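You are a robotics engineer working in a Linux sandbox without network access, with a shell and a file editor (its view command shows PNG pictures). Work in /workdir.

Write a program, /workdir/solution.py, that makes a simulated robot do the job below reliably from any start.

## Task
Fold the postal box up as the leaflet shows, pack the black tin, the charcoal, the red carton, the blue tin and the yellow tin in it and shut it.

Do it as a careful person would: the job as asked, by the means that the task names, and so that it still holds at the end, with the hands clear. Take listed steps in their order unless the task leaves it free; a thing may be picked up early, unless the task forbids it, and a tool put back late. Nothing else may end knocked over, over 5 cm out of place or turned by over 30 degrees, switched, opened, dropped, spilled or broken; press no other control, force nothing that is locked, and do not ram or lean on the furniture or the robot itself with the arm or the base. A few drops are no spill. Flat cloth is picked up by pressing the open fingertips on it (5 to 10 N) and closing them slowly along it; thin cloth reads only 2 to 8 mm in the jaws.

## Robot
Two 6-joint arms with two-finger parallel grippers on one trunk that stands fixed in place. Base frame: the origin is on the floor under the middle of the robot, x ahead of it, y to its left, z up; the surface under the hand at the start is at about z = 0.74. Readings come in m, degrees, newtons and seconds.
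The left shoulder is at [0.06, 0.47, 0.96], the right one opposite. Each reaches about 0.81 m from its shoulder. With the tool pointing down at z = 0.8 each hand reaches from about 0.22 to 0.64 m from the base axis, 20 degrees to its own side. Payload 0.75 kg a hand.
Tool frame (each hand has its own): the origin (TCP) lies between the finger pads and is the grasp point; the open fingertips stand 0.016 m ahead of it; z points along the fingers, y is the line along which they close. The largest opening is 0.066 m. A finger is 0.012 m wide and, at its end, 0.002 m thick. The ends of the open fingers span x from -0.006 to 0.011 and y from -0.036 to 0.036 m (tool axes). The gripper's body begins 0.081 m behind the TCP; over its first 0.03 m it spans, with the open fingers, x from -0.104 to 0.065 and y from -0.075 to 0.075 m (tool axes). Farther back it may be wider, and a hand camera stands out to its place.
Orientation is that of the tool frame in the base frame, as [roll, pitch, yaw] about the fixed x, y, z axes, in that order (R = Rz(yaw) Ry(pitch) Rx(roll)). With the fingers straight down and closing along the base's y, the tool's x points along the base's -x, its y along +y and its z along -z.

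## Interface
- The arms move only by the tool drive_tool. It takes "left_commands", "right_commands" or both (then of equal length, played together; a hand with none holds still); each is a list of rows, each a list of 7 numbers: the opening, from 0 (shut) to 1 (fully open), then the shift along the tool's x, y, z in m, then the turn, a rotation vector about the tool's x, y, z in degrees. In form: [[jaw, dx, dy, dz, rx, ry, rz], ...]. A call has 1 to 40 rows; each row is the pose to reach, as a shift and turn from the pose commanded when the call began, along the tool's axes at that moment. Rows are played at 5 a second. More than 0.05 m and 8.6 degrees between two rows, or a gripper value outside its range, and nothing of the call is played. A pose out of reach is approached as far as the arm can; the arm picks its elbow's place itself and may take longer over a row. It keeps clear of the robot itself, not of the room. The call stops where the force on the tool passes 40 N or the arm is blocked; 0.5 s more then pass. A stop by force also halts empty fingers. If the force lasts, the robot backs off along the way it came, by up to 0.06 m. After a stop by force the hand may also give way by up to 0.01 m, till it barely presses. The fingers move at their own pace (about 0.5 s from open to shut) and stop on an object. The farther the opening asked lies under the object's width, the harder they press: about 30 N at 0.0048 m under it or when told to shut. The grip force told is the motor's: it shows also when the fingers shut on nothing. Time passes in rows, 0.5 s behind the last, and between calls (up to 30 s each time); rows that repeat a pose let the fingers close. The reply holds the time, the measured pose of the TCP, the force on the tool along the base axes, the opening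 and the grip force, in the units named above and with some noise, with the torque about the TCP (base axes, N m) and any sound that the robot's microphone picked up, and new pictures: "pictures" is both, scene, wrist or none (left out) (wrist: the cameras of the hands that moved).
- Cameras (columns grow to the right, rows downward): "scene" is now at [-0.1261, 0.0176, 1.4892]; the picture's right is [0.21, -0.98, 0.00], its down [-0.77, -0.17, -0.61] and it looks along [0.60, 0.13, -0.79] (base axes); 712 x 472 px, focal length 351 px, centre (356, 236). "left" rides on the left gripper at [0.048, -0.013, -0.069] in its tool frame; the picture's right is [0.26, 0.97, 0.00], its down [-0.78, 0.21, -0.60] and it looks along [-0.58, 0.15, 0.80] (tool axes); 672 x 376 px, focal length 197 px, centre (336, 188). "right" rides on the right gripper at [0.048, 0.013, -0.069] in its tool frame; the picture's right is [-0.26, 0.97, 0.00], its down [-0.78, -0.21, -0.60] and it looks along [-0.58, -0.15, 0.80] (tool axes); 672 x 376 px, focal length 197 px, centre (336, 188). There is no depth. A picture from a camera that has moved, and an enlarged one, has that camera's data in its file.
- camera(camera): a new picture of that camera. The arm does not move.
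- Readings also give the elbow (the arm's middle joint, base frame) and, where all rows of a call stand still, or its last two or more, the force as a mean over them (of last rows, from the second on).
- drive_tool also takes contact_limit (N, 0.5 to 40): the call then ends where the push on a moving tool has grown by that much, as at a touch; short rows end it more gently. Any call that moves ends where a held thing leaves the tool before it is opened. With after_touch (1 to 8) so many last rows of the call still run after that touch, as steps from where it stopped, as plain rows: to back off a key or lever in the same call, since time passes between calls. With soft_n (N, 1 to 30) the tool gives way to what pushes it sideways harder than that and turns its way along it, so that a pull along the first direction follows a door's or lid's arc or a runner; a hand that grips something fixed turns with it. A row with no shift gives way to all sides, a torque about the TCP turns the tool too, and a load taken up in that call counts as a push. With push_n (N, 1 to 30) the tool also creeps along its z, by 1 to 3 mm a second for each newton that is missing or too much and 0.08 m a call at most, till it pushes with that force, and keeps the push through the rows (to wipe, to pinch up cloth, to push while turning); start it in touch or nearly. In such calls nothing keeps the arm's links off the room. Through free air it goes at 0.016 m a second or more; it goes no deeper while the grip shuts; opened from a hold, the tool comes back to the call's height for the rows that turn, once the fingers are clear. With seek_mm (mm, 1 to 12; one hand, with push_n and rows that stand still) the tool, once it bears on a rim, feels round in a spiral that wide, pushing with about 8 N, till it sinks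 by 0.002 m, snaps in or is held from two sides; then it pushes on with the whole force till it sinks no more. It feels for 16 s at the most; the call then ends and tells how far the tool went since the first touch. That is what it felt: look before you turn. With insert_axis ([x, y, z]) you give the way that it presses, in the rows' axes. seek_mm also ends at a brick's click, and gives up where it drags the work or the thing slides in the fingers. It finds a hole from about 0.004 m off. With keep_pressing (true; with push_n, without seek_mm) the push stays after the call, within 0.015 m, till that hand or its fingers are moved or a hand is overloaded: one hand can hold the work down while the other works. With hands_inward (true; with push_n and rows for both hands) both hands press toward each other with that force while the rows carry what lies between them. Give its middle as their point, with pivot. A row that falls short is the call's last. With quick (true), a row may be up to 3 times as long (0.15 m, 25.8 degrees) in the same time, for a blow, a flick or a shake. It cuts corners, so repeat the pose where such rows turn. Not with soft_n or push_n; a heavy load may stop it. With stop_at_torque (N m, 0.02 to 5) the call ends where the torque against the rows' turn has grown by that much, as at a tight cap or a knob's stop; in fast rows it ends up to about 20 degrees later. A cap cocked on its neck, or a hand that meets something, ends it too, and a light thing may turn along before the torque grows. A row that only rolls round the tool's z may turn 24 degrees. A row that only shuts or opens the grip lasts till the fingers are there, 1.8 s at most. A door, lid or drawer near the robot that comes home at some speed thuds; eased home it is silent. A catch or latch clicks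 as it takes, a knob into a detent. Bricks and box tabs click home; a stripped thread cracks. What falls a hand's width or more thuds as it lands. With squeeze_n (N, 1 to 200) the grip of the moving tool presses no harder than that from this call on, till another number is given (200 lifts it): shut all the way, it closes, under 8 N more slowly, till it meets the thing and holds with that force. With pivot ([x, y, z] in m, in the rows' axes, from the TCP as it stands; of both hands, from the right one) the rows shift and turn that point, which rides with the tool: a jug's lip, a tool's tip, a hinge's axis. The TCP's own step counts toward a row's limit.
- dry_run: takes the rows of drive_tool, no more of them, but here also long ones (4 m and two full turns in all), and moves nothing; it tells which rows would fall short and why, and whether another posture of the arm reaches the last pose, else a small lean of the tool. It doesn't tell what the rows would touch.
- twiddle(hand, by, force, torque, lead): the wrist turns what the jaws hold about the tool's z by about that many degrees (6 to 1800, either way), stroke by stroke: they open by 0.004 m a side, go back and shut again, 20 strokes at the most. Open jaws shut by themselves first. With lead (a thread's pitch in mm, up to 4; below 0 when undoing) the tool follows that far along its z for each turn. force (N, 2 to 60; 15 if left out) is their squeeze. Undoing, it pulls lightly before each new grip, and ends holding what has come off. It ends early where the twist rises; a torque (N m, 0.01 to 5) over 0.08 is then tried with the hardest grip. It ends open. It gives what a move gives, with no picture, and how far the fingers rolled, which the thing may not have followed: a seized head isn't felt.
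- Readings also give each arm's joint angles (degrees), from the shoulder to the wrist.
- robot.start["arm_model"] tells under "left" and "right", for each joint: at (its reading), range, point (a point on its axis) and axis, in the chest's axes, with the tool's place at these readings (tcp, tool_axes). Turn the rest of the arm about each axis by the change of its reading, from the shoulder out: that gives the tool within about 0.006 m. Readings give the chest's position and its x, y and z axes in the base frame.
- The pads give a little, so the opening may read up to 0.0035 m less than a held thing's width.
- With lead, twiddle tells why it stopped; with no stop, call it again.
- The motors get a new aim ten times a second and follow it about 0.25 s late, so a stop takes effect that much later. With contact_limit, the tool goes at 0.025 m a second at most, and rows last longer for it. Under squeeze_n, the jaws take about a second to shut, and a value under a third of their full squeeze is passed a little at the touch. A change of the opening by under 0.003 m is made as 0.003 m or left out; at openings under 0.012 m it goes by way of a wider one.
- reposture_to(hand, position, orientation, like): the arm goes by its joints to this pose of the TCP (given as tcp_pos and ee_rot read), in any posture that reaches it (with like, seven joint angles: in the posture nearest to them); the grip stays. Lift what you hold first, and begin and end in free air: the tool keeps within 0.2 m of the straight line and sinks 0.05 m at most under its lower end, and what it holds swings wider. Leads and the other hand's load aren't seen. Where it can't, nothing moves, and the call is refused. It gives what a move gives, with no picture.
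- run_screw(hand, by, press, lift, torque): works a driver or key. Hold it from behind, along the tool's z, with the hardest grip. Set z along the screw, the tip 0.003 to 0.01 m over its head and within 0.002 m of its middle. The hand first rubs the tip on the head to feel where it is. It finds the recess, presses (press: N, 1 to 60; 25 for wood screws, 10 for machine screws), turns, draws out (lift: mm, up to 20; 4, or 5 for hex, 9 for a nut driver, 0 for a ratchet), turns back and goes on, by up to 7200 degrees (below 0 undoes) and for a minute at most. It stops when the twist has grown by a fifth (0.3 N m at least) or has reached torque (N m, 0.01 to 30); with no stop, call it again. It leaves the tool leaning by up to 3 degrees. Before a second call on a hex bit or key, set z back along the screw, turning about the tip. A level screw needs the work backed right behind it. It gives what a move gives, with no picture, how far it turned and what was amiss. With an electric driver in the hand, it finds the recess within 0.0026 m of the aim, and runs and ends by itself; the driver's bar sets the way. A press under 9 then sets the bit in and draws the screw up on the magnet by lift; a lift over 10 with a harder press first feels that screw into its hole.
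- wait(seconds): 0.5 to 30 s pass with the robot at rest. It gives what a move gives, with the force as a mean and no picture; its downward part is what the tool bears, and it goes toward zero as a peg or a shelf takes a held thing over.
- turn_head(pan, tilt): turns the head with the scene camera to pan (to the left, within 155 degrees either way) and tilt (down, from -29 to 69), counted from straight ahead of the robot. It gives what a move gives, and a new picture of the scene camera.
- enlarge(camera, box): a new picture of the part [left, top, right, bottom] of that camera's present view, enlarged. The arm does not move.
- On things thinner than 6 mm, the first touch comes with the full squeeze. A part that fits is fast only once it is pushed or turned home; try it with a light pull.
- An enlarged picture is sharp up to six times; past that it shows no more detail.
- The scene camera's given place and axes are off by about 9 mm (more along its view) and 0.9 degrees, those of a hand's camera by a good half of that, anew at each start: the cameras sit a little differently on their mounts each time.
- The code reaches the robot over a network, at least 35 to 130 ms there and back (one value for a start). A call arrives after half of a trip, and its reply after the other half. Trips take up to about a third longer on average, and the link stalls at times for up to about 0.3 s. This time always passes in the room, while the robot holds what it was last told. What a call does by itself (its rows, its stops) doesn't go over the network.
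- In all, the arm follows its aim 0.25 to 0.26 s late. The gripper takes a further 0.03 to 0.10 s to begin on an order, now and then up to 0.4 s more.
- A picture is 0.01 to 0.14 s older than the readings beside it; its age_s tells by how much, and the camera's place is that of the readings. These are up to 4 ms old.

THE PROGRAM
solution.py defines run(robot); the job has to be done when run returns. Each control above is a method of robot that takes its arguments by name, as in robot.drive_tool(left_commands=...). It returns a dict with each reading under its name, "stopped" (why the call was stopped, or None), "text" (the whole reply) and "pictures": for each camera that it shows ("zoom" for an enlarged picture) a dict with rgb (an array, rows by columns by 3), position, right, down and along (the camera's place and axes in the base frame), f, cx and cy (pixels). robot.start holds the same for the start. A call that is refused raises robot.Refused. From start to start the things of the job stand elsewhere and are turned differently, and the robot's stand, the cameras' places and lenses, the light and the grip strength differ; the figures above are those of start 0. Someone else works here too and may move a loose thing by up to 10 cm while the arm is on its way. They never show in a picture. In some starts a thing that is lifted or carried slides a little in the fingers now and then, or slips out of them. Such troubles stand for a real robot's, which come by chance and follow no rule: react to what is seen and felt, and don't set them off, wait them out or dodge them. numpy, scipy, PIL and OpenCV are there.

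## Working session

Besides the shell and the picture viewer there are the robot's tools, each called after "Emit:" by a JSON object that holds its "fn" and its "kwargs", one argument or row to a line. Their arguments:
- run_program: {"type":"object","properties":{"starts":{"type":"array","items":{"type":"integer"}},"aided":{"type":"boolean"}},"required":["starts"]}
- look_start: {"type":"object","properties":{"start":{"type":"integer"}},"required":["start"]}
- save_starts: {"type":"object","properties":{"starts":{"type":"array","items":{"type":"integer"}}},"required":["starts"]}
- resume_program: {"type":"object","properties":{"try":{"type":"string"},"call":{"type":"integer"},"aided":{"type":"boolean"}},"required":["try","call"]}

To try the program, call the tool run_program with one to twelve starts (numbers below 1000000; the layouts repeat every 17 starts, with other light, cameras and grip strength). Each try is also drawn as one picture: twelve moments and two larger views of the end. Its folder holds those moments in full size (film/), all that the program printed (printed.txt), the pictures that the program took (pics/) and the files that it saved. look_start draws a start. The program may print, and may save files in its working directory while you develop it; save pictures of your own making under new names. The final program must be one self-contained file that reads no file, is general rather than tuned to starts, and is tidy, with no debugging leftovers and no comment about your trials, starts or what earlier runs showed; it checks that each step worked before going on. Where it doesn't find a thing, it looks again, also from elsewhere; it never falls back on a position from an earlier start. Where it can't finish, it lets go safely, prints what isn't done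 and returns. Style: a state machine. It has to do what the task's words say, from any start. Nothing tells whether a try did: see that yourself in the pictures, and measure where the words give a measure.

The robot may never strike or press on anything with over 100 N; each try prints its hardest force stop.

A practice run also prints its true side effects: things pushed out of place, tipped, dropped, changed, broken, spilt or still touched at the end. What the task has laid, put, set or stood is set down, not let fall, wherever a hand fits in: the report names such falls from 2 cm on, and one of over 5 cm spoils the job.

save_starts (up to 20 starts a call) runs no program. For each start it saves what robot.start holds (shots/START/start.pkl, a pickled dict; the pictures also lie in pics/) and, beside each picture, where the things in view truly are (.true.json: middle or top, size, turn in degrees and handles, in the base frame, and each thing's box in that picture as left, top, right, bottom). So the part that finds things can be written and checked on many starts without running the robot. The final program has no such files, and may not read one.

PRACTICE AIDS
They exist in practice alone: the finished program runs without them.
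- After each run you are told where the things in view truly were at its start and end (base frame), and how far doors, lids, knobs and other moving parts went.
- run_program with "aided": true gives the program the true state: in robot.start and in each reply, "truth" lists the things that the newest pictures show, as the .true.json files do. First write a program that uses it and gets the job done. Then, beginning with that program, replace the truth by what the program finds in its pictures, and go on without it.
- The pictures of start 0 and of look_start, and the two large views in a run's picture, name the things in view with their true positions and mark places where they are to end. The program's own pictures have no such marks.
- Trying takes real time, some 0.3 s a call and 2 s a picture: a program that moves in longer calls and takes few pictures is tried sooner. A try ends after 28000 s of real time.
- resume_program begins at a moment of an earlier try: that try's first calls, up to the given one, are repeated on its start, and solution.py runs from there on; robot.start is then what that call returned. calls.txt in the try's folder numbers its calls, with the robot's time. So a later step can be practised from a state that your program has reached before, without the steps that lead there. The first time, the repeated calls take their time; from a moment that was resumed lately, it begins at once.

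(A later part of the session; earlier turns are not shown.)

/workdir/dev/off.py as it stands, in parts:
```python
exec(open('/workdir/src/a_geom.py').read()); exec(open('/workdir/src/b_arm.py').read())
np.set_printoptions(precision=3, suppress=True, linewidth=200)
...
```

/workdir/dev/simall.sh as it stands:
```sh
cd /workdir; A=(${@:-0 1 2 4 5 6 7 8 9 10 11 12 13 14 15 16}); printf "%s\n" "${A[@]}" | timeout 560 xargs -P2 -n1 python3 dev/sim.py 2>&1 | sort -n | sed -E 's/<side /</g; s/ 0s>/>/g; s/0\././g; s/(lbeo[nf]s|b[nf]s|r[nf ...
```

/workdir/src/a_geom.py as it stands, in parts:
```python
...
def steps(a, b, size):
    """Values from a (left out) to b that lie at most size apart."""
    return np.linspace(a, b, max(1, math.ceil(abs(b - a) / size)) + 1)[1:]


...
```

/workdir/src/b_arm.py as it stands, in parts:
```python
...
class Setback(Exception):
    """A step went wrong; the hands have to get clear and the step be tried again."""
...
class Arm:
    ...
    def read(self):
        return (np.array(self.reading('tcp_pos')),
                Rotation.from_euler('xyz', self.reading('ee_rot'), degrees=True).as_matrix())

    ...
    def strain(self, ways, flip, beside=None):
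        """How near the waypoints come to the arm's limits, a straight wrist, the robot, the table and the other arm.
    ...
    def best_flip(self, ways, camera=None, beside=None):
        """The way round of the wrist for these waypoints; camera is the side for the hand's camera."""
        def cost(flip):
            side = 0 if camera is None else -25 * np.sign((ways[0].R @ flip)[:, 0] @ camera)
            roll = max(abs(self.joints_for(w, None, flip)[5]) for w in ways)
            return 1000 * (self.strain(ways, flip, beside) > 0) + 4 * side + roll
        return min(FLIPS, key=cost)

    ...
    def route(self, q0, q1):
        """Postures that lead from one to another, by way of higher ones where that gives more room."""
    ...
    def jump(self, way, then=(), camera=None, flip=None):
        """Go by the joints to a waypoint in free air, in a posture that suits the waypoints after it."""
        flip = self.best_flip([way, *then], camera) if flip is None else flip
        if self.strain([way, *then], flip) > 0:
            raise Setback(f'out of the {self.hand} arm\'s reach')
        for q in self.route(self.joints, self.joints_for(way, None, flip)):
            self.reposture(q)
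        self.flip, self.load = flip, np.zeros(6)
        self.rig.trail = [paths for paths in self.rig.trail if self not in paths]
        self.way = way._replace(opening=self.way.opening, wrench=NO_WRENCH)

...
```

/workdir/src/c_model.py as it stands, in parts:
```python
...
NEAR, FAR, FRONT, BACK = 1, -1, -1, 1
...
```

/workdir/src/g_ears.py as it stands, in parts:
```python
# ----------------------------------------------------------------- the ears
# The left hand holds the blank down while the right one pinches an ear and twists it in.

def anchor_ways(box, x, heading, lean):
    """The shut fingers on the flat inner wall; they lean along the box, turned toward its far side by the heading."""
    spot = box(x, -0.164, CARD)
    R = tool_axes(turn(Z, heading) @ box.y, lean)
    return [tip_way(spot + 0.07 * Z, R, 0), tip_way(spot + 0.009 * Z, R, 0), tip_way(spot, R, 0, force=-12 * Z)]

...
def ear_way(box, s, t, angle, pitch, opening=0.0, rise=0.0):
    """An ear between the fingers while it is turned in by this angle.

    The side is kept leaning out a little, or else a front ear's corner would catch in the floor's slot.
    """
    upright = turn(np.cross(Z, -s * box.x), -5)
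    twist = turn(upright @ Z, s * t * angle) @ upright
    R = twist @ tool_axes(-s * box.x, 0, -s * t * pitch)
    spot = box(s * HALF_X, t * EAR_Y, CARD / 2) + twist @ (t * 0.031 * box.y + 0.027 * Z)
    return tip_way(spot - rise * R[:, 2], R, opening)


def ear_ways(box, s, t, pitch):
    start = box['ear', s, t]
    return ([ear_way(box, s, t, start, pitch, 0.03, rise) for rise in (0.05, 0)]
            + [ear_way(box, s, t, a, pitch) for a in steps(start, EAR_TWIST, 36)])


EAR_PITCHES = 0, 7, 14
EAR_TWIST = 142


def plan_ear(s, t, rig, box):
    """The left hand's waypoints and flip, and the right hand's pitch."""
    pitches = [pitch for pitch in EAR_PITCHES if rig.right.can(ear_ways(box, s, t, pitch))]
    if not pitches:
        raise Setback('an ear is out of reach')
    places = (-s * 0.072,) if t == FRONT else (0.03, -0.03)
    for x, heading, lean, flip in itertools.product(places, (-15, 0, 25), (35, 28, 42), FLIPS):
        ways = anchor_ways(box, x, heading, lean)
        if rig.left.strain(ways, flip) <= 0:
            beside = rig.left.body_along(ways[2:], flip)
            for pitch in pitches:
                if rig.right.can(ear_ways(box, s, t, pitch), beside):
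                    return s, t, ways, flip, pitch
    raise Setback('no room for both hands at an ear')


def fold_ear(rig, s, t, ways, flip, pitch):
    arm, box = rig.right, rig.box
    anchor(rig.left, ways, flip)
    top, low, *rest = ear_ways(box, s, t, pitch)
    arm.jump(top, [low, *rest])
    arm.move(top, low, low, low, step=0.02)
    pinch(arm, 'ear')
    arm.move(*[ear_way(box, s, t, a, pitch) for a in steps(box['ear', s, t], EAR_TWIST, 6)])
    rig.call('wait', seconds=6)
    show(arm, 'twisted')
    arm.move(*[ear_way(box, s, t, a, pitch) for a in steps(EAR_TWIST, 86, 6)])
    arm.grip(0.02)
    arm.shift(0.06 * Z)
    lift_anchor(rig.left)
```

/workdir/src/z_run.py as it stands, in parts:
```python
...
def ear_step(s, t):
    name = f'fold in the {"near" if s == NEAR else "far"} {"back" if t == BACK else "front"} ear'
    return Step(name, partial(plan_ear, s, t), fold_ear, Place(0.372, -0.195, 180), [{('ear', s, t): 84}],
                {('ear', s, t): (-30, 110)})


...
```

Emit:
{"fn": "run_program", "kwargs": {
  "starts": [34,35,38],
  "aided": true
}}

```text
start 34: the program ran to its end; ended at 546 s after 323 calls; force stops 0; side effects: post box inner is still touched; picture: runs/082_start34/film.png
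truly, at the start (base frame, m): postal box middle [0.397, -0.122, 0.741], turned 153.0 degrees; black tin middle [0.518, 0.158, 0.758], turned -79.0 degrees; postal box inside top [0.397, -0.123, 0.743], turned 153.0 degrees; charcoal middle [0.443, 0.153, 0.758], turned -87.0 degrees; red carton middle [0.378, 0.149, 0.757], turned -93.0 degrees; blue tin middle [0.311, 0.18, 0.758], turned -86.0 degrees; yellow tin middle [0.286, 0.108, 0.758], turned -86.0 degrees; postal box right side middle [0.289, -0.068, 0.741], turned to 0.0 degrees (shut 90.0, open 0.0); order board middle [0.398, 0.15, 0.744], turned -86.0 degrees; picture ledge middle [0.455, 0.272, 0.748], turned 0.0 degrees; postal box right back ear middle [0.243, -0.162, 0.741], turned to 0.0 degrees (shut 90.0, open 0.0); postal box right front ear middle [0.338, 0.028, 0.741], turned to -0.0 degrees (shut 90.0, open 0.0); top rail middle [0.3, 0.35, 0.746], turned -90.0 degrees; easel upright middle [0.456, 0.363, 0.749], turned -90.0 degrees; postal box back wall middle [0.35, -0.216, 0.741], turned to -0.0 degrees (shut 90.0, open 0.0); postal box front wall middle [0.445, -0.027, 0.741], turned to -0.0 degrees (shut 90.0, open 0.0)
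truly, at the end (base frame, m): postal box middle [0.377, -0.191, 0.742], turned -179.0 degrees; black tin middle [0.518, 0.159, 0.758], turned -79.0 degrees; postal box inside top [0.377, -0.193, 0.743], turned -179.0 degrees; charcoal middle [0.443, 0.153, 0.758], turned -87.0 degrees; red carton middle [0.378, 0.149, 0.757], turned -93.0 degrees; blue tin middle [0.311, 0.18, 0.758], turned -86.0 degrees; yellow tin middle [0.286, 0.109, 0.758], turned -86.0 degrees; postal box inner wall middle [0.375, -0.031, 0.741], turned to 0.0 degrees (shut 90.0, open 0.0); postal box wall top middle [0.376, -0.058, 0.742], turned to -0.0 degrees (shut 90.0, open 0.0); postal box right front ear middle [0.308, -0.109, 0.767], turned to 82.1 degrees (shut 90.0, open 0.0); postal box front wall middle [0.376, -0.085, 0.742], turned to -0.0 degrees (shut 90.0, open 0.0); postal box right side middle [0.279, -0.192, 0.766], turned to 87.7 degrees (shut 90.0, open 0.0); postal box left front ear middle [0.481, -0.083, 0.765], turned to -12.3 degrees (shut 90.0, open 0.0); order board middle [0.398, 0.15, 0.744], turned -86.0 degrees; folded yellow painting shirt middle [0.41, -0.625, 0.771], turned -89.0 degrees; postal box left side middle [0.475, -0.19, 0.766], turned to 85.2 degrees (shut 90.0, open 0.0)
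truly, parts that move: postal box right side turns from 90 (shut) to 0 (open) degrees: 0 at the start, -0.8 to 147 on the way, 87.7 at the end; postal box right back ear turns from 90 (shut) to 0 (open) degrees: 0 at the start, -27 to 142.7 on the way, 83.6 at the end; postal box right front ear turns from 90 (shut) to 0 (open) degrees: -0 at the start, -25.3 to 140.5 on the way, 82.1 at the end; postal box back wall turns from 90 (shut) to 0 (open) degrees: -0 at the start, -1.4 to 0.6 on the way, -0.2 at the end; postal box front wall turns from 90 (shut) to 0 (open) degrees: -0 at the start, -2.8 to 1.1 on the way, -0 at the end; postal box lid flap turns from 90 (shut) to 0 (open) degrees: 0 at the start, 0 to 0 on the way, 0 at the end; postal box left lid wing turns from 90 (shut) to 0 (open) degrees: 0 at the start, 0 to 1.3 on the way, 1.3 at the end; postal box lid turns from 90 (shut) to 0 (open) degrees: -0 at the start, -0.5 to 0.6 on the way, 0 at the end
halted too many setbacks
calls 323 t=546 last: fold in the far front ear; again: {'fold in the far front ear': 3, 'setbacks': 2}
   fold fold in the far front ear: out of the right arm's reach
   fold fold in the far front ear: out of the right arm's reach
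   fold fold in the far front ear: out of the right arm's reach

start 35: the program ran to its end; ended at 807 s after 434 calls; force stops 0; side effects: none; picture: runs/082_start35/film.png
truly, at the start (base frame, m): postal box middle [0.39, -0.136, 0.741], turned 177.0 degrees; black tin middle [0.525, 0.188, 0.758], turned -83.0 degrees; postal box inside top [0.39, -0.138, 0.743], turned 177.0 degrees; charcoal middle [0.45, 0.187, 0.758], turned -90.0 degrees; red carton middle [0.385, 0.186, 0.757], turned -97.0 degrees; blue tin middle [0.32, 0.222, 0.758], turned -90.0 degrees; yellow tin middle [0.29, 0.152, 0.758], turned -90.0 degrees; picture ledge middle [0.455, 0.322, 0.748], turned 0.0 degrees; order board middle [0.405, 0.187, 0.744], turned -90.0 degrees; easel upright middle [0.455, 0.413, 0.749], turned -90.0 degrees; postal box front wall middle [0.396, -0.031, 0.741], turned to -0.0 degrees (shut 90.0, open 0.0); postal box wall top middle [0.398, -0.003, 0.741], turned to -0.0 degrees (shut 90.0, open 0.0); postal box right front ear middle [0.276, -0.022, 0.741], turned to -0.0 degrees (shut 90.0, open 0.0); postal box right side middle [0.27, -0.129, 0.741], turned to 0.0 degrees (shut 90.0, open 0.0); postal box inner wall middle [0.399, 0.024, 0.741], turned to 0.0 degrees (shut 90.0, open 0.0); top rail middle [0.3, 0.4, 0.746], turned -90.0 degrees
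truly, at the end (base frame, m): postal box middle [0.403, -0.083, 0.741], turned -179.0 degrees; black tin middle [0.525, 0.188, 0.758], turned -83.0 degrees; postal box inside top [0.403, -0.085, 0.743], turned -179.0 degrees; charcoal middle [0.45, 0.187, 0.758], turned -90.0 degrees; red carton middle [0.385, 0.186, 0.757], turned -97.0 degrees; blue tin middle [0.32, 0.222, 0.758], turned -90.0 degrees; yellow tin middle [0.29, 0.152, 0.758], turned -90.0 degrees; folded yellow painting shirt middle [0.41, -0.575, 0.771], turned -88.0 degrees; top rail middle [0.3, 0.4, 0.746], turned -90.0 degrees; ledge peg middle [0.283, 0.54, 0.747], turned -90.0 degrees; folded yellow painting shirt middle [0.42, -0.571, 0.75], turned -91.0 degrees; wing nut middle [0.285, 0.592, 0.749], turned -90.0 degrees; easel foot middle [0.45, 0.47, 0.766], turned -90.0 degrees; easel upright middle [0.455, 0.413, 0.749], turned -90.0 degrees; postal box lid flap middle [0.408, -0.353, 0.846], turned to 1.3 degrees (shut 90.0, open 0.0); wing nut middle [0.285, 0.658, 0.749], turned -90.0 degrees
truly, parts that move: postal box front wall turns from 90 (shut) to 0 (open) degrees: -0 at the start, -2.3 to 90.5 on the way, 89.4 at the end; postal box wall top turns from 90 (shut) to 0 (open) degrees: -0 at the start, -0.3 to 97 on the way, 89.4 at the end; postal box right front ear turns from 90 (shut) to 0 (open) degrees: -0 at the start, -29.3 to 139.4 on the way, 89.6 at the end; postal box right side turns from 90 (shut) to 0 (open) degrees: 0 at the start, -0.8 to 148.7 on the way, 89.6 at the end; postal box inner wall turns from 90 (shut) to 0 (open) degrees: 0 at the start, 0 to 108.5 on the way, 89.8 at the end; postal box lid flap turns from 90 (shut) to 0 (open) degrees: 0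 at the start, 0 to 1.3 on the way, 1.3 at the end; postal box right lid wing turns from 90 (shut) to 0 (open) degrees: 0 at the start, 0 to 1.4 on the way, 1.2 at the end; postal box left back ear turns from 90 (shut) to 0 (open) degrees: 0 at the start, -37 to 141.4 on the way, 82.2 at the end
calls 434 t=807 last: fold the back wall up; again: {'fold the back wall up': 6}

start 38: the program ran to its end; ended at 506 s after 308 calls; force stops 0; side effects: post box inner is still touched; picture: runs/082_start38/film.png
truly, at the start (base frame, m): postal box middle [0.423, -0.18, 0.741], turned -170.0 degrees; black tin middle [0.571, 0.11, 0.758], turned -80.0 degrees; postal box inside top [0.424, -0.181, 0.743], turned -170.0 degrees; charcoal middle [0.496, 0.106, 0.758], turned -88.0 degrees; red carton middle [0.431, 0.103, 0.757], turned -94.0 degrees; blue tin middle [0.365, 0.137, 0.758], turned -87.0 degrees; yellow tin middle [0.338, 0.065, 0.758], turned -87.0 degrees; postal box right side middle [0.305, -0.201, 0.741], turned to 0.0 degrees (shut 90.0, open 0.0); postal box right front ear middle [0.286, -0.095, 0.741], turned to -0.0 degrees (shut 90.0, open 0.0); postal box front wall middle [0.405, -0.076, 0.741], turned to -0.0 degrees (shut 90.0, open 0.0); order board middle [0.451, 0.104, 0.744], turned -87.0 degrees; postal box wall top middle [0.4, -0.049, 0.741], turned to -0.0 degrees (shut 90.0, open 0.0); postal box inner wall middle [0.395, -0.022, 0.741], turned to -0.0 degrees (shut 90.0, open 0.0); postal box right back ear middle [0.323, -0.305, 0.741], turned to 0.0 degrees (shut 90.0, open 0.0); postal box back wall middle [0.442, -0.284, 0.741], turned to -0.0 degrees (shut 90.0, open 0.0); top rail middle [0.35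, 0.35, 0.746], turned -90.0 degrees
truly, at the end (base frame, m): postal box middle [0.388, -0.196, 0.742], turned 167.0 degrees; black tin middle [0.571, 0.11, 0.758], turned -80.0 degrees; postal box inside top [0.387, -0.197, 0.743], turned 167.0 degrees; charcoal middle [0.496, 0.106, 0.758], turned -88.0 degrees; red carton middle [0.431, 0.103, 0.757], turned -94.0 degrees; blue tin middle [0.365, 0.137, 0.758], turned -87.0 degrees; yellow tin middle [0.338, 0.065, 0.758], turned -87.0 degrees; postal box inner wall middle [0.425, -0.04, 0.741], turned to 0.1 degrees (shut 90.0, open 0.0); postal box wall top middle [0.419, -0.066, 0.742], turned to -0.0 degrees (shut 90.0, open 0.0); postal box right front ear middle [0.339, -0.1, 0.768], turned to 82.2 degrees (shut 90.0, open 0.0); postal box front wall middle [0.412, -0.093, 0.742], turned to -0.0 degrees (shut 90.0, open 0.0); order board middle [0.451, 0.104, 0.744], turned -87.0 degrees; postal box right side middle [0.292, -0.173, 0.766], turned to 85.1 degrees (shut 90.0, open 0.0); postal box left front ear middle [0.516, -0.117, 0.765], turned to -16.1 degrees (shut 90.0, open 0.0); postal box left side middle [0.484, -0.219, 0.766], turned to 85.3 degrees (shut 90.0, open 0.0); postal box lid flap middle [0.318, -0.49, 0.742], turned to 0.0 degrees (shut 90.0, open 0.0)
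truly, parts that move: postal box right side turns from 90 (shut) to 0 (open) degrees: 0 at the start, -0.7 to 149.1 on the way, 85.1 at the end; postal box right front ear turns from 90 (shut) to 0 (open) degrees: -0 at the start, -30.9 to 140.8 on the way, 82.2 at the end; postal box front wall turns from 90 (shut) to 0 (open) degrees: -0 at the start, -0.5 to 1.2 on the way, -0 at the end; postal box wall top turns from 90 (shut) to 0 (open) degrees: -0 at the start, -0.3 to 0.4 on the way, -0 at the end; postal box inner wall turns from 90 (shut) to 0 (open) degrees: -0 at the start, -0 to 0.5 on the way, 0.1 at the end; postal box right back ear turns from 90 (shut) to 0 (open) degrees: 0 at the start, -32.6 to 141.2 on the way, 82.7 at the end; postal box back wall turns from 90 (shut) to 0 (open) degrees: -0 at the start, -1.4 to 0.3 on the way, -0 at the end; postal box right lid wing turns from 90 (shut) to 0 (open) degrees: 0 at the start, 0 to 0.8 on the way, 0.8 at the end
halted too many setbacks
calls 308 t=506 last: fold in the far front ear; again: {'fold in the far front ear': 3, 'setbacks': 2}
   fold fold in the far front ear: out of the right arm's reach
   fold fold in the far front ear: out of the right arm's reach
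   fold fold in the far front ear: out of the right arm's reach
```

```bash
cd /workdir; grep -A40 "fold the inner" runs/082_start35/log.txt | sed -E 's/ (earNb|earFb)=8[0-9.]+//g; s/ +/ /g' | cut -c1-190 | head -60;  echo; grep -A200 "fold the back wall" runs/082_start35/log.txt | cut -c1-190 | head -40
```

```text
[314] == fold fold the inner wall down
 over l err [ 0.7 4.2 -4. ] [0.4 0.4 0.3] F [-2.6, 2.0, 14.7] w 0.063 1.2
 [322] TRUE [0.391, -0.149, 0.741] 165 tilt 0 top=80.9 front=83.0 sideF=91.7 inner=40.9 earNf=89.2 earFf=93.9 sideN=89.9
 half l err [-2. 3.1 -7.3] [0.9 0.7 0. ] F [-5.0, 8.9, 2.9] w 0.0284 1.1
 [324] TRUE [0.39, -0.143, 0.741] 163 tilt 0 inner=54.5 front=88.5 top=96.6 sideF=90.3 earNf=89.5 earFf=89.5 sideN=90.0
 down l err [-4.1 -4.2 2.1] [-0.9 0.1 0.2] F [4.9, -17.2, -6.0] w 0.0202 30.6
 [326] TRUE [0.391, -0.144, 0.744] 163 tilt 1 inner=66.8 front=88.7 top=93.5 sideF=90.3 earNf=89.5 earFf=89.6 sideN=90.0
 rolled up l err [-0.8 0.7 0.5] [-0.2 0.3 0.2] F [4.6, -12.0, -4.9] w 0.0097 28.3
 [329] TRUE [0.39, -0.147, 0.743] 164 tilt 1 inner=108.5 front=89.8 top=69.7 sideF=90.0 earNf=89.6 earFf=89.6 sideN=89.9
 [330] TEXT heard: click, click
 rolled down l err [-2. 1.8 -2.8] [-0.5 1.1 1.4] F [-2.8, 9.6, 10.9] w 0.0101 29.3
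 [331] TRUE [0.389, -0.148, 0.742] 164 tilt 0 inner=101.1 front=90.5 top=79.4 sideF=90.1 earNf=90.0 earFf=90.0 sideN=90.0
[340] survey t=594.1 true [0.392, -0.143] 164, est [ 0.387 -0.15 ] 163.9, front=/90, top=/90, inner=/90
[340] == fold press the tabs home
 seated l err [-2.7 1.8 -5.3] [ 0.8 -1.4 -0.9] F [6.8, -3.2, 27.4] w 0.0623 0.0
[345] survey t=605.3 true [0.392, -0.143] 164, est [ 0.387 -0.149] 164.0, sideN=/90
[345] == fold fold the back wall up
[345] == move_box fold the back wall up
[354] survey t=619.0 true [0.399, -0.099] -180, est [ 0.394 -0.105] -180.0, front=/92
[354] == fold fold the back wall up
 under r err [ 0.1 -1.2 -0.9] [-0.2 0.1 -0.1] F [7.8, -2.5, -6.3] w 0.0659 0.2
 lowered l err [-0.5 4.7 -4.2] [0.4 0.6 0.2] F [-3.7, 8.6, 14.3] w 0.0083 33.3
 up r err [-1.2 2.2 -1.8] [-0.2 0.1 0. ] F [-5.2, -4.1, 0.9] w 0.0659 0.1
[370] survey t=655.8 true [0.399, -0.094] -179, est [ 0.394 -0.1 ] -179.7, back=/5, lid=/28, flap=1.3/0
[370] == fold fold the back wall up
 under r err [ 0. -1. -0.] [-0.4 -0.2 -0.1] F [7.3, -2.5, -4.6] w 0.0659 0.0
 lowered l err [-0.3 5.1 -4. ] [0.7 0.6 0.2] F [-5.6, 12.2, 17.1] w 0.0083 32.9
 up r err [-0.9 1.3 -1.7] [-0.2 0. 0.1] F [-5.1, -3.5, 1.2] w 0.0659 0.1
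[386] survey t=693.7 true [0.401, -0.091] -179, est [ 0.395 -0.097] -179.6, lid=/30, sideF=/87
[386] == fold fold the back wall up
 under r err [-0.8 -0.8 0.3] [-0.4 -0. 0.1] F [8.4, -3.1, -5.7] w 0.0659 0.1
 lowered l err [-0.8 4.4 -3.9] [0.9 0.8 0.2] F [-6.2, 11.7, 16.8] w 0.0083 32.8
 up r err [-0.1 1.9 -2.4] [-0.2 0.4 0.2] F [-5.2, -3.2, 1.0] w 0.0659 0.0
[402] survey t=731.6 true [0.401, -0.088] -179, est [ 0.395 -0.094] -179.6, sideN=/92
[402] == fold fold the back wall up
 under r err [ 0.4 -0.8 -0.8] [-0.1 0. 0. ] F [8.3, -2.5, -5.9] w 0.0659 0.0
 lowered l err [-0.4 2.9 -1.9] [0.1 0.2 0.1] F [-3.7, 7.1, 13.9] w 0.0083 32.4
 up r err [-1.2 2.5 -2.9] [-0. -0.2 0.1] F [-4.6, -3.5, 2.3] w 0.0659 0.0
[418] survey t=769.5 true [0.401, -0.086] -179, est [ 0.394 -0.092] -179.3
[418] == fold fold the back wall up
 under r err [-0. -0.5 -0.5] [-0.5 -0. 0.2] F [8.7, -2.7, -7.0] w 0.0659 0.1

[345] == fold fold the back wall up
[345] == move_box fold the back wall up
[354]   survey t=619.0 true [0.399, -0.099] -180, est [ 0.394 -0.105] -180.0, front=/92
[354] == fold fold the back wall up
     under r err [ 0.1 -1.2 -0.9] [-0.2  0.1 -0.1] F [7.8, -2.5, -6.3] w 0.0659 0.2
     lowered l err [-0.5  4.7 -4.2] [0.4 0.6 0.2] F [-3.7, 8.6, 14.3] w 0.0083 33.3
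     up r err [-1.2  2.2 -1.8] [-0.2  0.1  0. ] F [-5.2, -4.1, 0.9] w 0.0659 0.1
[370]   survey t=655.8 true [0.399, -0.094] -179, est [ 0.394 -0.1  ] -179.7, back=/5, lid=/28, flap=1.3/0
[370] == fold fold the back wall up
     under r err [ 0. -1. -0.] [-0.4 -0.2 -0.1] F [7.3, -2.5, -4.6] w 0.0659 0.0
     lowered l err [-0.3  5.1 -4. ] [0.7 0.6 0.2] F [-5.6, 12.2, 17.1] w 0.0083 32.9
     up r err [-0.9  1.3 -1.7] [-0.2  0.   0.1] F [-5.1, -3.5, 1.2] w 0.0659 0.1
[386]   survey t=693.7 true [0.401, -0.091] -179, est [ 0.395 -0.097] -179.6, lid=/30, sideF=/87
[386] == fold fold the back wall up
     under r err [-0.8 -0.8  0.3] [-0.4 -0.   0.1] F [8.4, -3.1, -5.7] w 0.0659 0.1
     lowered l err [-0.8  4.4 -3.9] [0.9 0.8 0.2] F [-6.2, 11.7, 16.8] w 0.0083 32.8
     up r err [-0.1  1.9 -2.4] [-0.2  0.4  0.2] F [-5.2, -3.2, 1.0] w 0.0659 0.0
[402]   survey t=731.6 true [0.401, -0.088] -179, est [ 0.395 -0.094] -179.6, sideN=/92
[402] == fold fold the back wall up
     under r err [ 0.4 -0.8 -0.8] [-0.1  0.   0. ] F [8.3, -2.5, -5.9] w 0.0659 0.0
     lowered l err [-0.4  2.9 -1.9] [0.1 0.2 0.1] F [-3.7, 7.1, 13.9] w 0.0083 32.4
     up r err [-1.2  2.5 -2.9] [-0.  -0.2  0.1] F [-4.6, -3.5, 2.3] w 0.0659 0.0
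[418]   survey t=769.5 true [0.401, -0.086] -179, est [ 0.394 -0.092] -179.3
[418] == fold fold the back wall up
     under r err [-0.  -0.5 -0.5] [-0.5 -0.   0.2] F [8.7, -2.7, -7.0] w 0.0659 0.1
     lowered l err [-0.5  3.2 -1.6] [0.2 0.3 0.1] F [-3.8, 8.4, 16.6] w 0.0083 32.6
     up r err [-2.3  2.7 -2.7] [0.1 0.3 0.2] F [-4.3, -2.8, 0.4] w 0.0659 0.0
[434]   survey t=807.2 true [0.403, -0.083] -179, est [ 0.396 -0.089] -179.0
[434] == fold fold the back wall up
[434] == give_up 
not done: could not fold the back wall up, nor do what comes after it
calls 434 t=807 last: fold the back wall up; again: {'fold the back wall up': 6}
```

```bash
cd /workdir; cat src/i_lid.py; tail -12 runs/082_start34/log.txt | cut -c1-200
```

```text
# ------------------------------------------------------------------ the lid
# The left hand holds the tray by its front wall while the right one raises the lid and twists its wings and flap in.

GRASPS = [(x, pitch, lean) for lean in (0, 5) for x in (0.0, 0.04) for pitch in (10, 20, 30)]
FLAP_GRIPS = (0, 20), (0, 30), (0.03, 15), (0, 10), (-0.04, 20)


def grasp_way(box, x, pitch, lean, opening=0.0, rise=0.0, force=0):
    """The double front wall between the fingers."""
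    R = box.R @ tool_axes(Y, lean, pitch)
    return tip_way(box(x, -HALF_Y + 0.0033, 0.014 + rise), R, opening, force=-force * Z)


def grasp_ways(box, grasp):
    return [grasp_way(box, *grasp, 0.032, 0.06), grasp_way(box, *grasp, 0.032), grasp_way(box, *grasp, force=14)]


def take_front(arm, box, grasp, flip):
    top, low, down = grasp_ways(box, grasp)
    arm.jump(top, flip=flip)
    arm.move(top, low, low, low, step=0.02)
    arm.grip(0, 4)
    if not DOUBLE_WALL - 0.004 < arm.opening < DOUBLE_WALL + 0.004:
        raise Setback('the fingers missed the front wall')


def leave_front(arm):
    arm.move(arm.way._replace(wrench=NO_WRENCH))
    arm.grip(0.028)
    arm.shift(0.07 * Z)


def plan_lid(rig, box, ways_for, options, places=()):
    """The right hand's waypoints and flip, and the left hand's grasp and flip, also for these places of the box."""
    left, right = rig.left, rig.right
    for grasp, left_flip in itertools.product(GRASPS, FLIPS):
        holding = grasp_ways(box, grasp) + [grasp_way(b, *grasp) for b in places]
        if left.strain(holding, left_flip, NOBODY) <= 0:
            beside = left.body_along(holding[2:], left_flip)
            for option in options:
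                ways = ways_for(box, *option)
                for flip in FLIPS:
                    if right.strain(ways, flip, beside) <= 0:
                        return ways, flip, grasp, left_flip
            break
    raise Setback('the lid is out of reach')


def tipped(box, angle):
    """The box tipped up on the lower edge of its front wall."""
    edge = HALF_Y + CARD / 2
    x, y, z = box(0, edge * (cos(angle) - 1), edge * sin(angle))
    return box.but({'x': x, 'y': y, 'z': z, 'roll': angle})


def raise_ways(box, x, heading):
    """The lower fingertip goes in under the flap, swings the back wall upright, and comes back out."""
    R, ways = tool_axes(turn(Z, heading) @ -box.y, 55), []
    for back, lid, force in RAISE:
        lifted = box.but({'back': back, 'lid': lid})
        ways.append(tip_way(lifted.on('flap', x, FLAP_Y + 0.01, -CARD / 2), R, OPEN, -1,
                            force * lifted.frame('flap')[0][:, 2]))
    return [shifted(ways[0], 0.1 * box.y + 0.02 * Z), shifted(ways[0], 0.085 * box.y), *ways,
            shifted(ways[-1], 0.04 * box.y + 0.02 * Z)]


RAISE = [(11, 6, 0), (22, 8, 2), (34, 8, 2), (48, 8, 2), (62, 8, 2), (76, 8, 2), (90, 14, 2), (90, 32, 2),
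         (78, 22, 1), (62, 15, 0), (42, 8, 0)]
TIPPING = 15


def plan_raise(rig, box):
    keep_off_plate(box.but({'back': 25, 'lid': 8}))
    return plan_lid(rig, box, raise_ways, list(itertools.product((-0.04, 0), (0, -20, 20, -40))), [tipped(box, TIPPING)])


def raise_lid(rig, ways, flip, grasp, left_flip):
    left, right, box = rig.left, rig.right, rig.box
    take_front(left, box, grasp, left_flip)
    right.jump(ways[0], flip=flip)
    left.move(*[grasp_way(tipped(box, a), *grasp) for a in steps(0, TIPPING, 3)])
    right.move(*ways[:3], ways[2], step=0.015)
    show(right, 'under')
    left.move(*[grasp_way(tipped(box, a), *grasp, force=14 * (1 - a / TIPPING)) for a in steps(TIPPING, 0, 2)])
    show(left, 'lowered')
    right.move(*ways[3:10], step=0.015)
    rig.call('wait', seconds=5)
    show(right, 'up')
    right.move(*ways[10:], step=0.02)
    leave_front(left)


def twist_way(box, name, spot, inward, angle, opening=0.0, rise=0.0):
    """A wing or the flap between the fingers. On the flat blank, their tips are at the spot and they point inward."""
    R, p = box.but({name: angle}).frame(name)
    return tip_way(p + R @ (spot - rise * inward), R @ np.column_stack([np.cross(Z, inward), Z, inward]), opening)


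def twist_ways(box, name, spot, inward, far, back):
    """Take hold, lean the lid to this angle of the back wall, fold far, let it spring back, and let go."""
    start, rest, leaning = box[name], 0.62 * far, box.but({'back': back})

    def way(box, angle, *more):
        return twist_way(box, name, spot, inward, angle, *more)

    there = [way(box.but({'back': a}), start) for a in np.linspace(box['back'], back, 4)[1:]]
    home = [way(box.but({'back': a}), rest) for a in np.linspace(back, box['back'], 4)[1:]]
    return [way(box, start, 0.034, 0.055), way(box, start, 0.034), *there,
            *[way(leaning, a) for a in np.linspace(start, far, 13)[1:]],
            *[way(leaning, a) for a in np.linspace(far, rest, 5)[1:]], *home, way(box, rest, 0.024, 0.05)]


def wing_ways(box, s, pitch, back):
    return twist_ways(box, ('wing', s), np.array([s * (LID_X + 0.026), 0.249, 0]),
                      np.array([-s * sin(pitch), -cos(pitch), 0]), 158, back)


def flap_ways(box, x, pitch, back):
    return twist_ways(box, 'flap', np.array([x, FLAP_Y + 0.013, 0]), np.array([-sin(pitch), -cos(pitch), 0]), 118, back)


def plan_wing(s, rig, box):
    return plan_lid(rig, box, wing_ways, [(s, pitch, back) for pitch in (30, 22, 15) for back in (box['back'], 66)])


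def plan_flap(rig, box):
    return plan_lid(rig, box, flap_ways, [(*grip, box['back'] + more) for more in (0, -12, 12) for grip in FLAP_GRIPS])


def twist(rig, ways, flip, grasp, left_flip):
    left, right = rig.left, rig.right
    take_front(left, rig.box, grasp, left_flip)
    left.move(grasp_way(rig.box, *grasp, force=7), grasp_way(rig.box, *grasp, force=14))
    right.jump(ways[0], flip=flip)
    right.move(ways[0], *ways[1:2] * 3, step=0.02)
    right.grip(0, 4)
    show(right, 'pinched')
    if right.opening < 0.0008:
        raise Setback('the fingers missed the lid')
    right.move(*ways[2:11], step=0.015)
    show(right, 'half')
    right.move(*ways[11:17], step=0.015)
    rig.call('wait', seconds=7)
    show(right, 'twisted')
    right.move(*ways[17:-1], step=0.015)
    right.grip(0.024)
    right.move(ways[-1])
    leave_front(left)
setback: out of the right arm's reach
[293] == recover 
[302]   survey t=517.0 true [0.375, -0.187] -180, est [ 0.368 -0.191] -179.7
[302] == fold fold in the far front ear
   SETBACK out of the right arm's reach ['state:2463', 'fold:2309', 'fold_ear:1493', 'jump:337']
setback: out of the right arm's reach
[308] == recover 
[317]   survey t=537.1 true [0.376, -0.188] -180, est [ 0.369 -0.192] -179.6
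[317] == fold fold in the far front ear
   SETBACK out of the right arm's reach ['state:2463', 'fold:2309', 'fold_ear:1493', 'jump:337']
halted too many setbacks
calls 323 t=546 last: fold in the far front ear; again: {'fold in the far front ear': 3, 'setbacks': 2}
```

```bash
cd /workdir
python3 - <<'E'
p='src/g_ears.py'; s=open(p).read()
s=s.replace("(t * 0.031 * box.y + 0.027 * Z)","(t * 0.035 * box.y + 0.028 * Z)")
s=s.replace("steps(start, EAR_TWIST, 36)","steps(start, EAR_TWIST[t], 36)")
s=s.replace("\n\nEAR_PITCHES = 0, 7, 14\nEAR_TWIST = 142\n","")
s=s.replace("twists it in.\n","twists it in.\n# An ear that stays short of square jams the wall that rises under it; a front ear beyond square stops the inner wall.\n\nEAR_PITCHES = 0, 7, 14\nEAR_TWIST = {FRONT: 147, BACK: 154}\n\n")
s=s.replace("return s, t, ways, flip, pitch","return s, t, ways, flip, pitch, beside").replace("def fold_ear(rig, s, t, ways, flip, pitch):","def fold_ear(rig, s, t, ways, flip, pitch, beside):")
s=s.replace("    arm.jump(top, [low, *rest])\n","    arm.jump(top, flip=arm.best_flip([top, low, *rest], beside=beside))\n")
s=s.replace("steps(box['ear', s, t], EAR_TWIST, 6)","steps(box['ear', s, t], EAR_TWIST[t], 6)").replace("steps(EAR_TWIST, 86, 6)","steps(EAR_TWIST[t], 0.6 * EAR_TWIST[t], 6)").replace("seconds=6","seconds=7")
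s=s.replace('''"""The left hand's waypoints and flip, and the right hand's pitch."""''','''"""The left hand's waypoints and flip, the right hand's pitch, and where the left arm will be."""''')
open(p,'w').write(s)
p='src/b_arm.py'; s=open(p).read()
old=s[s.index('        """Go by the joints to a waypoint in free air'):s.index("        for q in self.route(self.joints")]
s=s.replace(old,'''        """Go by the joints to a waypoint in free air, in a planned posture or one that suits the waypoints after it."""
        if flip is None:
            flip = self.best_flip([way, *then], camera)
            if self.strain([way, *then], flip) > 0:
                raise Setback(f'out of the {self.hand} arm\\'s reach')
''')
open(p,'w').write(s)
p='src/z_run.py'; s=open(p).read()
s=s.replace("[{('ear', s, t): 84}]","[{('ear', s, t): 0.585 * EAR_TWIST[t]}]")
open(p,'w').write(s)
E
grep -n "\.jump(" src/*.py | cut -c1-150; sed -n 1,30p src/g_ears.py;  time bash dev/simall.sh 2>&1 | cut -c1-250 | sed -E 's/ffi pth.*(sl DONE)/.. \1/'
```

```text
src/b_arm.py:217:            self.jump(way)
src/e_sight.py:135:                arm.jump(way, flip=np.eye(3))
src/f_sides.py:33:    arm.jump(top, rest, camera=box.x)
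src/f_sides.py:79:    arm.jump(top, [low, *then])
src/f_sides.py:164:    arm.jump(ways[0], ways[1:], camera=box.y)
src/f_sides.py:206:    arm.jump(top, [low, *then], flip=arm.best_flip([top, low, *then], beside=beside))
src/g_ears.py:20:    arm.jump(top, [low, down], flip=flip)
src/g_ears.py:69:    arm.jump(top, flip=arm.best_flip([top, low, *rest], beside=beside))
src/h_front.py:98:    left.jump(entry[0], flip=flip)
src/h_front.py:141:    left.jump(ways[0], flip=flip)
src/h_front.py:168:    arm.jump(ways[0], ways)
src/i_lid.py:22:    arm.jump(top, flip=flip)
src/i_lid.py:82:    right.jump(ways[0], flip=flip)
src/i_lid.py:136:    right.jump(ways[0], flip=flip)
src/j_pack.py:94:            return rig.left.jump(shifted(ways[0], shift), ways, flip=take.flip)
src/k_shut.py:67:    left.jump(stop[0], flip=left_flip)
src/k_shut.py:69:    right.jump(swing[0], flip=flip)


# ----------------------------------------------------------------- the ears
# The left hand holds the blank down while the right one pinches an ear and twists it in.
# An ear that stays short of square jams the wall that rises under it; a front ear beyond square stops the inner wall.

EAR_PITCHES = 0, 7, 14
EAR_TWIST = {FRONT: 147, BACK: 154}


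def anchor_ways(box, x, heading, lean):
    """The shut fingers on the flat inner wall; they lean along the box, turned toward its far side by the heading."""
    spot = box(x, -0.164, CARD)
    R = tool_axes(turn(Z, heading) @ box.y, lean)
    return [tip_way(spot + 0.07 * Z, R, 0), tip_way(spot + 0.009 * Z, R, 0), tip_way(spot, R, 0, force=-12 * Z)]


def anchor(arm, ways, flip):
    top, low, down = ways
    arm.jump(top, [low, down], flip=flip)
    arm.move(top, top, low, step=0.02)
    arm.land()
    arm.press(down.wrench[:3])


def lift_anchor(arm):
    arm.move(arm.way._replace(wrench=NO_WRENCH))
    arm.shift(0.08 * Z)


0 edge .240 3s ffsu <.443 -.164 180 1s> fnsu finbe finfe <.368 -.180 180> fifbe fiffe ffwu <.393 -.108 180> fiwd pth fbwu finw <.380 -.124 162> fifw <.393 -.132 174 1s> ffi pth <.355 -.044 186> pbt(0,10,0,0/0) pc(0,20,0,0/-5) prc(0,10,0,0/0) pbt(0,0,
1 edge .240 3s <_ear .430 -.124 174> fnsu <.380 -.148 162> ffsu <.368 -.148 180> finbe finfe fifbe <.355 -.148 174> fiffe <.393 -.148 180> ffwu <.393 -.108 180> fiwd pth fbwu finw fifw ffi pth <.355 -.044 186> pbt(0,10,0,0/0) pc(0,20,0,0/-5) prc(0,10
2 edge .248 3s <_ear .430 -.124 180 1s> fnsu <.380 -.148 162> ffsu <.368 -.140 180> finbe finfe fifbe <.343 -.148 180> fiffe <.393 -.140 174> ffwu fiwd pth fbwu finw fifw ffi pth <.355 -.044 186> pbt(0,10,0,0/0) pc(0,20,0,0/-5) prc(0,10,0,0/0) pbt(0,
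4 edge .248 2s fnsu <.380 -.188 168> ffsu finbe finfe fifbe fiffe ffwu <.393 -.108 180> fiwd pth fbwu finw fifw .. sl DONE
5 edge .240 2s ffsu <.443 -.188 180 1s> fnsu finbe finfe <.368 -.196 180> fifbe fiffe ffwu <.393 -.108 180> fiwd pth fbwu finw fifw .. sl DONE
6 edge .248 2s <_ear .443 -.164 180> fnsu <.380 -.180 168> ffsu <.368 -.180 180> finbe finfe fifbe fiffe ffwu <.393 -.108 180> fiwd pth fbwu finw fifw ffi pth <.355 -.044 186> pbt(0,10,0,0/0) pc(0,20,0,0/-5) prc(0,10,0,0/0) pbt(0,0,0,0/0) pyt(0,0,0,0
7 edge .248 2s fnsu <.380 -.188 168> ffsu finbe finfe fifbe fiffe ffwu <.393 -.108 180> fiwd pth fbwu finw fifw .. sl DONE
8 edge .300 3s <_ear .443 -.204 180> fnsu <.405 -.212 174> ffsu finbe finfe fifbe fiffe ffwu <.405 -.132 174 1s> fiwd pth fbwu finw fifw ffi pth <.380 -.100 180> pbt(0,30,18,-6/-6) pc(0,30,18,-6/-11) prc(1,30,10,8/8) pbt(0,14,0,0/0) pyt(0,8,0,0/0) <.
9 edge .240 5s ffsu <.443 -.220 186> fnsu finbe finfe fifbe <.368 -.228 180> fiffe ffwu <.405 -.148 168 3s> fiwd pth fbwu finw fifw .. sl DONE
10 edge .240 3s <_ear .443 -.164 180> fnsu <.380 -.188 168> ffsu finbe finfe fifbe fiffe ffwu <.393 -.108 180> fiwd pth fbwu finw <.380 -.124 162> fifw <.393 -.132 174 1s> ffi pth <.355 -.044 186> pbt(0,10,0,0/0) pc(0,20,0,0/-5) prc(0,10,0,0/0) pbt(0
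11 edge .240 3s ffsu <.443 -.164 180 1s> fnsu finbe finfe <.368 -.196 180> fifbe fiffe ffwu <.393 -.108 180> fiwd pth fbwu finw fifw .. sl DONE
12 edge .248 2s <_ear .443 -.164 180> fnsu <.380 -.188 168> ffsu finbe finfe fifbe fiffe ffwu <.393 -.108 180> fiwd pth fbwu finw fifw .. sl DONE
13 edge .248 2s fnsu <.380 -.188 168> ffsu finbe finfe fifbe fiffe ffwu <.393 -.108 180> fiwd pth fbwu finw fifw .. sl DONE
14 edge .248 3s <_ear .443 -.164 180 1s> fnsu <.380 -.188 168> ffsu finbe finfe fifbe fiffe ffwu <.393 -.108 180> fiwd pth fbwu finw fifw .. sl DONE
15 edge .248 2s fnsu <.380 -.188 162> ffsu <.368 -.188 180> finbe finfe fifbe fiffe ffwu <.393 -.108 180> fiwd pth fbwu finw fifw .. sl DONE
16 edge .244 2s fnsu <.380 -.188 168> ffsu finbe finfe fifbe fiffe ffwu <.393 -.108 180> fiwd pth fbwu finw fifw .. sl DONE
real	0m25.760s
user	0m49.130s
sys	0m0.771s
```

```bash
cd /workdir; cat src/j_pack.py src/k_shut.py
```

```text
# ------------------------------------------------------------------- packing
# The left hand grips each good across its width and sets it down in its place, where the wings and the flap pass it.

CARRY_LEVEL = TABLE + 0.057
RELEASE = 0.006
WALLS = [name for name in PANELS if name != 'floor']
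SLOT_SHIFTS = (0, 0), (-0.004, 0), (0.004, 0), (0, -0.004), (-0.008, 0), (0.008, 0)
LEANS = 0, -6, -12, -17, 8
ROUND_GRIPS = (0, 0), (8, 0), (14, 0), (19, 0)
LONG_GRIPS = (0, 0), (10, 0), (20, 0), (26, 0.006), (30, 0.01), (30, 0.018), (35, 0.01), (25, 0.024), (35, 0.02)

# How the hand stands at a good: pitched along it, shifted from its middle, leaning across it, and open wider by the gap.
Grip = namedtuple('Grip', 'good flip pitch offset lean gap')


def hand_wires(opening):
    """Points close together on the edges of the fingers and of the hand, in the tool's frame."""
    h = np.arange(0, 0.09, 0.003)
    fingers = [TIP + np.column_stack([a * (0.006 + 0.3 * h), b * (opening / 2 + thick), -h])
               for a in (-1, 1) for b in (-1, 1) for thick in (0.09 * h, np.minimum(0.002 + 0.47 * h, 0.037))]
    return np.vstack(fingers + [np.linspace(p, (0, 0, -0.085), 24) for p in HAND_BODY[:len(HAND_CORNERS) + 2]])


def grip_ways(grip):
    """The open fingers over a good and round it."""
    good = grip.good
    opening = min(OPEN, good.width + grip.gap)
    height = 0.003 + 0.006 * sin(grip.pitch) + 0.4 * opening * abs(sin(grip.lean))
    low = tip_way(good(0, -grip.offset, height), tool_axes(good.x, grip.lean, grip.pitch), opening)._replace(picking=True)
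    return [shifted(low, max(0.02, CARRY_LEVEL - good['z']) * Z), low]


def hand_fits(rig, box, goods, grip):
    """Whether the hand gets into this grip without touching the box or these goods."""
    ways = grip_ways(grip)
    if rig.left.strain(ways[::-1], grip.flip) > 0:
        return False
    points = ways[-1].p + hand_wires(ways[-1].opening) @ (ways[-1].R @ grip.flip).T
    return all(good.distance(points).min() > 0.0015 for good in goods) and box.distance(points, WALLS).min() > 0.0015


def slot_of(box, name, shift=(0, 0), heading=0):
    x, y, z = box(*np.add(GOODS[name].slot, shift), CARD)
    return Good({'name': name, 'x': x, 'y': y, 'z': z, 'yaw': box['yaw'] + heading})


def in_place(box, good):
    """Whether a good lies on the floor, near its place and clear of the walls."""
    x, y, _ = box.local(good.pieces()[0]).T
    return (np.linalg.norm(good.centre - slot_of(box, good.name).centre) < 0.014
            and np.abs(x).max() < 0.084 and -0.066 < y.min() and y.max() < 0.078)


def carried(good, box, goal):
    """A good as it lies once the box, with what is in it, has been moved to the goal."""
    if not box.holds(good):
        return good
    x, y, z = goal(*box.local(good.centre))
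    return good.but({'x': x, 'y': y, 'z': z, 'yaw': good['yaw'] + goal['yaw'] - box['yaw']})


def ways_to_take(rig, good):
    """The grips with which a good can be picked up where it lies, the plainest first."""
    others, takes = [other for other in rig.goods.values() if other is not good], []
    yaws = (180, 200, 160, 220, 135, 250, 110) if good.round else [90 + (good['yaw'] - 90) % 180 + a for a in (0, 180)]
    for lean, (pitch, offset), flip in itertools.product(LEANS, ROUND_GRIPS if good.round else LONG_GRIPS, FLIPS):
        grips = (Grip(good.but({'yaw': yaw}), flip, pitch, offset, lean, gap)
                 for gap in (0.02, 0.012, 0.006) if gap * abs(lean) < 0.21 for yaw in yaws)
        takes += itertools.islice((grip for grip in grips if hand_fits(rig, rig.box, others, grip)), 1)
    if not takes:
        raise Setback(f'the {good.name} is out of reach')
    return takes


def plan_good(takes, rig, box):
    """How to take a good and how to set it down."""
    name = takes[0].good.name
    others = [carried(other, rig.box, box) for other in rig.goods.values() if other.name != name]
    headings = (0, 15, 30, -15, -30) if takes[0].good.round else (0,)
    for shift, take, more, heading in itertools.product(SLOT_SHIFTS, takes, (0, -5), headings):
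        put = take._replace(good=slot_of(box, name, shift, heading), lean=take.lean + more, gap=RELEASE)
        if hand_fits(rig, box, others, put):
            return take, put
    raise Setback(f'the place of the {name} is out of reach')


def hover_over(rig, take, put):
    """Bring the hand near a good, but not between it and the head's camera."""
    ways = grip_ways(take) + grip_ways(put)
    for shift in (0.045 * Z + 0.04 * Y, 0.02 * Z, 0 * Z):
        if rig.left.strain([shifted(ways[0], shift)], take.flip) <= 0:
            return rig.left.jump(shifted(ways[0], shift), ways, flip=take.flip)


def pack_good(rig, take, put):
    arm, good = rig.left, take.good
    above, low = grip_ways(take)
    arm.move(arm.way._replace(opening=low.opening), above, above, shifted(low, 0.012 * Z), step=0.02)
    arm.move(low, low, step=0.005)
    show(arm, 'down')
    if arm.here.p[2] - low.p[2] > 0.006:
        raise Setback(f'a finger came down on the {good.name}')
    arm.grip(0, 5)
    show(arm, 'gripped')
    if not 0.014 < arm.opening < good.width + 0.008:
        raise Setback(f'the fingers missed the {good.name}')
    held = arm.opening
    over, down = (way._replace(opening=0) for way in grip_ways(put))
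    try:
        arm.move(above._replace(opening=0), over, over, step=0.02, carrying=True)
        show(arm, 'over')
        if arm.opening < held - 0.004:
            raise Setback(f'the {good.name} slipped from the fingers')
        arm.move(shifted(down, 0.012 * Z), step=0.012, carrying=True)
        arm.move(shifted(down, -0.002 * Z), shifted(down, -0.002 * Z), step=0.004, carrying=True)
        show(arm, 'set')
    except Setback:
        if arm.opening < held - 0.004:
            rig.trail = [{arm: [shifted(arm.here, (CARRY_LEVEL + 0.03 - arm.tip()[2]) * Z), arm.here]}]
        raise
    arm.move(down)
    arm.grip(held + RELEASE + 0.002)
    arm.shift(0.02 * Z, step=0.007)
    arm.move(over._replace(opening=arm.way.opening))


# ------------------------------------------------------------------ shutting
# The right hand pushes the lid over, then bears on it with one finger and backs the box with the other,
# while a finger of the left hand pushes the flap in behind the front wall.

def on_lid(box, x, along, lid, back=90):
    """A spot on the outside of the lid, and the lid's inward normal."""
    lidded = box.but({'back': back, 'lid': lid})
    return lidded.on('lid', x, LID_Y + along, -CARD / 2), lidded.frame('lid')[0][:, 2]


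def swing_ways(box, x, pitch):
    """The shut fingers swing the lid up and forward, and open."""
    ways = []
    for back, lid, along, lean, opening, force in (
            (box['back'] - 14, box['lid'], 0.07, 62, 0, 0), (box['back'], box['lid'], 0.07, 62, 0, 0),
            (62, 15, 0.07, 60, 0, 1.5), (78, 19, 0.068, 57, 0, 2.5), (90, 25, 0.065, 52, 0, 4),
            (90, 38, 0.061, 44, 0, 5), (90, 43, 0.059, 38, OPEN, 5)):
        spot, normal = on_lid(box, x, along, lid, back)
        ways.append(tip_way(spot, tool_axes(-box.y, lean, pitch), opening, 1, force * normal))
    return [shifted(ways[0], 0.05 * box.y), *ways]


def clamp_way(box, x, pitch, lid, force=5, backing=0):
    """The front finger on the lid and the other one behind the back wall."""
    spot, normal = on_lid(box, x, 0.058, lid)
    lean = math.degrees(math.acos((box(0, HALF_Y + 0.0025) - spot) @ box.y / OPEN))
    return tip_way(spot, tool_axes(-box.y, lean, pitch), OPEN, 1, force * normal - backing * box.y)


def flap_way(box, heading, lid, flap, force=0):
    tucked = box.but({'back': 90, 'lid': lid, 'flap': flap})
    return tip_way(tucked.on('flap', 0, FLAP_Y + 0.027, -CARD / 2), tool_axes(turn(Z, heading) @ box.y, 50), 0, 0,
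                   force * tucked.frame('flap')[0][:, 2])


def stop_ways(box, heading):
    """The shut fingers in front of the front wall, to keep the box from sliding."""
    low = tip_way(box(0, -HALF_Y - 0.003, 0.028), tool_axes(turn(Z, heading) @ box.y, 50), 0)
    return [shifted(low, -0.04 * box.y + 0.04 * Z), shifted(low, -0.03 * box.y), low]


def plan_shut(rig, box):
    left, right = rig.left, rig.right
    for heading, left_flip in itertools.product((0, 12, 24), FLIPS):
        pushing = stop_ways(box, heading) + [flap_way(box, heading, 70, a, 7) for a in (30, 106)]
        if left.strain(pushing, left_flip, NOBODY) <= 0:
            beside = left.body_along(pushing[-1:], left_flip)
            for x, pitch, flip in itertools.product((0, -0.04, 0.03), (0, 10, -10, 16), FLIPS):
                ways = swing_ways(box, x, pitch) + [clamp_way(box, x, pitch, a, 12) for a in (52, 70, 90)]
                if right.strain(ways, flip, beside) <= 0:
                    return heading, left_flip, x, pitch, flip
    raise Setback('the lid is out of reach')


def shut_lid(rig, heading, left_flip, x, pitch, flip):
    left, right, box = rig.left, rig.right, rig.box
    stop, swing = stop_ways(box, heading), swing_ways(box, x, pitch)

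    def clamp(*a):
        return clamp_way(box, x, pitch, *a)

    def push(*a):
        return flap_way(box, heading, *a)

    left.jump(stop[0], flip=left_flip)
    left.move(stop[0], *stop, step=0.015)
    right.jump(swing[0], flip=flip)
    right.move(swing[0], swing[0], *swing[:-1], step=0.012)
    show(right, 'swung')
    right.move(swing[-1], swing[-1], twist=0.7)
    show(right, 'opened')
    right.move(*[clamp(a) for a in steps(48, 70, 2)], clamp(70))
    show(right, 'clamped')
    left.move(stop[1], shifted(push(70, 30), -0.03 * box.y - 0.02 * Z), shifted(push(70, 30), -0.01 * box.y), push(70, 30), step=0.015)
    show(left, 'before')
    shares = np.linspace(0, 1, 8)
    rig.follow({left: [push(70, a) for a in (40, 50, 58)] + [push(70, 62 + 44 * k, 7 * k) for k in (*shares, 1, 1)],
                right: [clamp(70)] * 3 + [clamp(70, 5 + 2 * k, 5 * k) for k in shares]})
    show(left, 'pushed'); show(right, 'pushed', False)
    rig.follow({left: [push(min(a, 77), 106 - 0.6 * (a - 70), 7) for a in steps(70, 81, 1)],
                right: [clamp(a, 7 + 0.4 * (a - 70), 5) for a in (*steps(70, 81, 1), 81, 81)]})
    show(left, 'in'); show(right, 'in', False)
    rig.follow({left: [shifted(left.way._replace(wrench=NO_WRENCH), k * (0.4 * Z - box.y)) for k in (0.003, 0.012, 0.03, 0.05)],
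                right: [clamp(81, 11, b) for b in (2, 0)]})
    show(right, 'left gone')
    right.move(*[clamp(a, 12) for a in steps(81, 88, 1.5)])
    rig.call('wait', seconds=7)
    show(right, 'down')
    right.move(clamp(90, 0), shifted(clamp(90, 0), 0.006 * Z + 0.006 * box.y), shifted(clamp(90, 0), 0.07 * Z + 0.04 * box.y), step=0.015)
```

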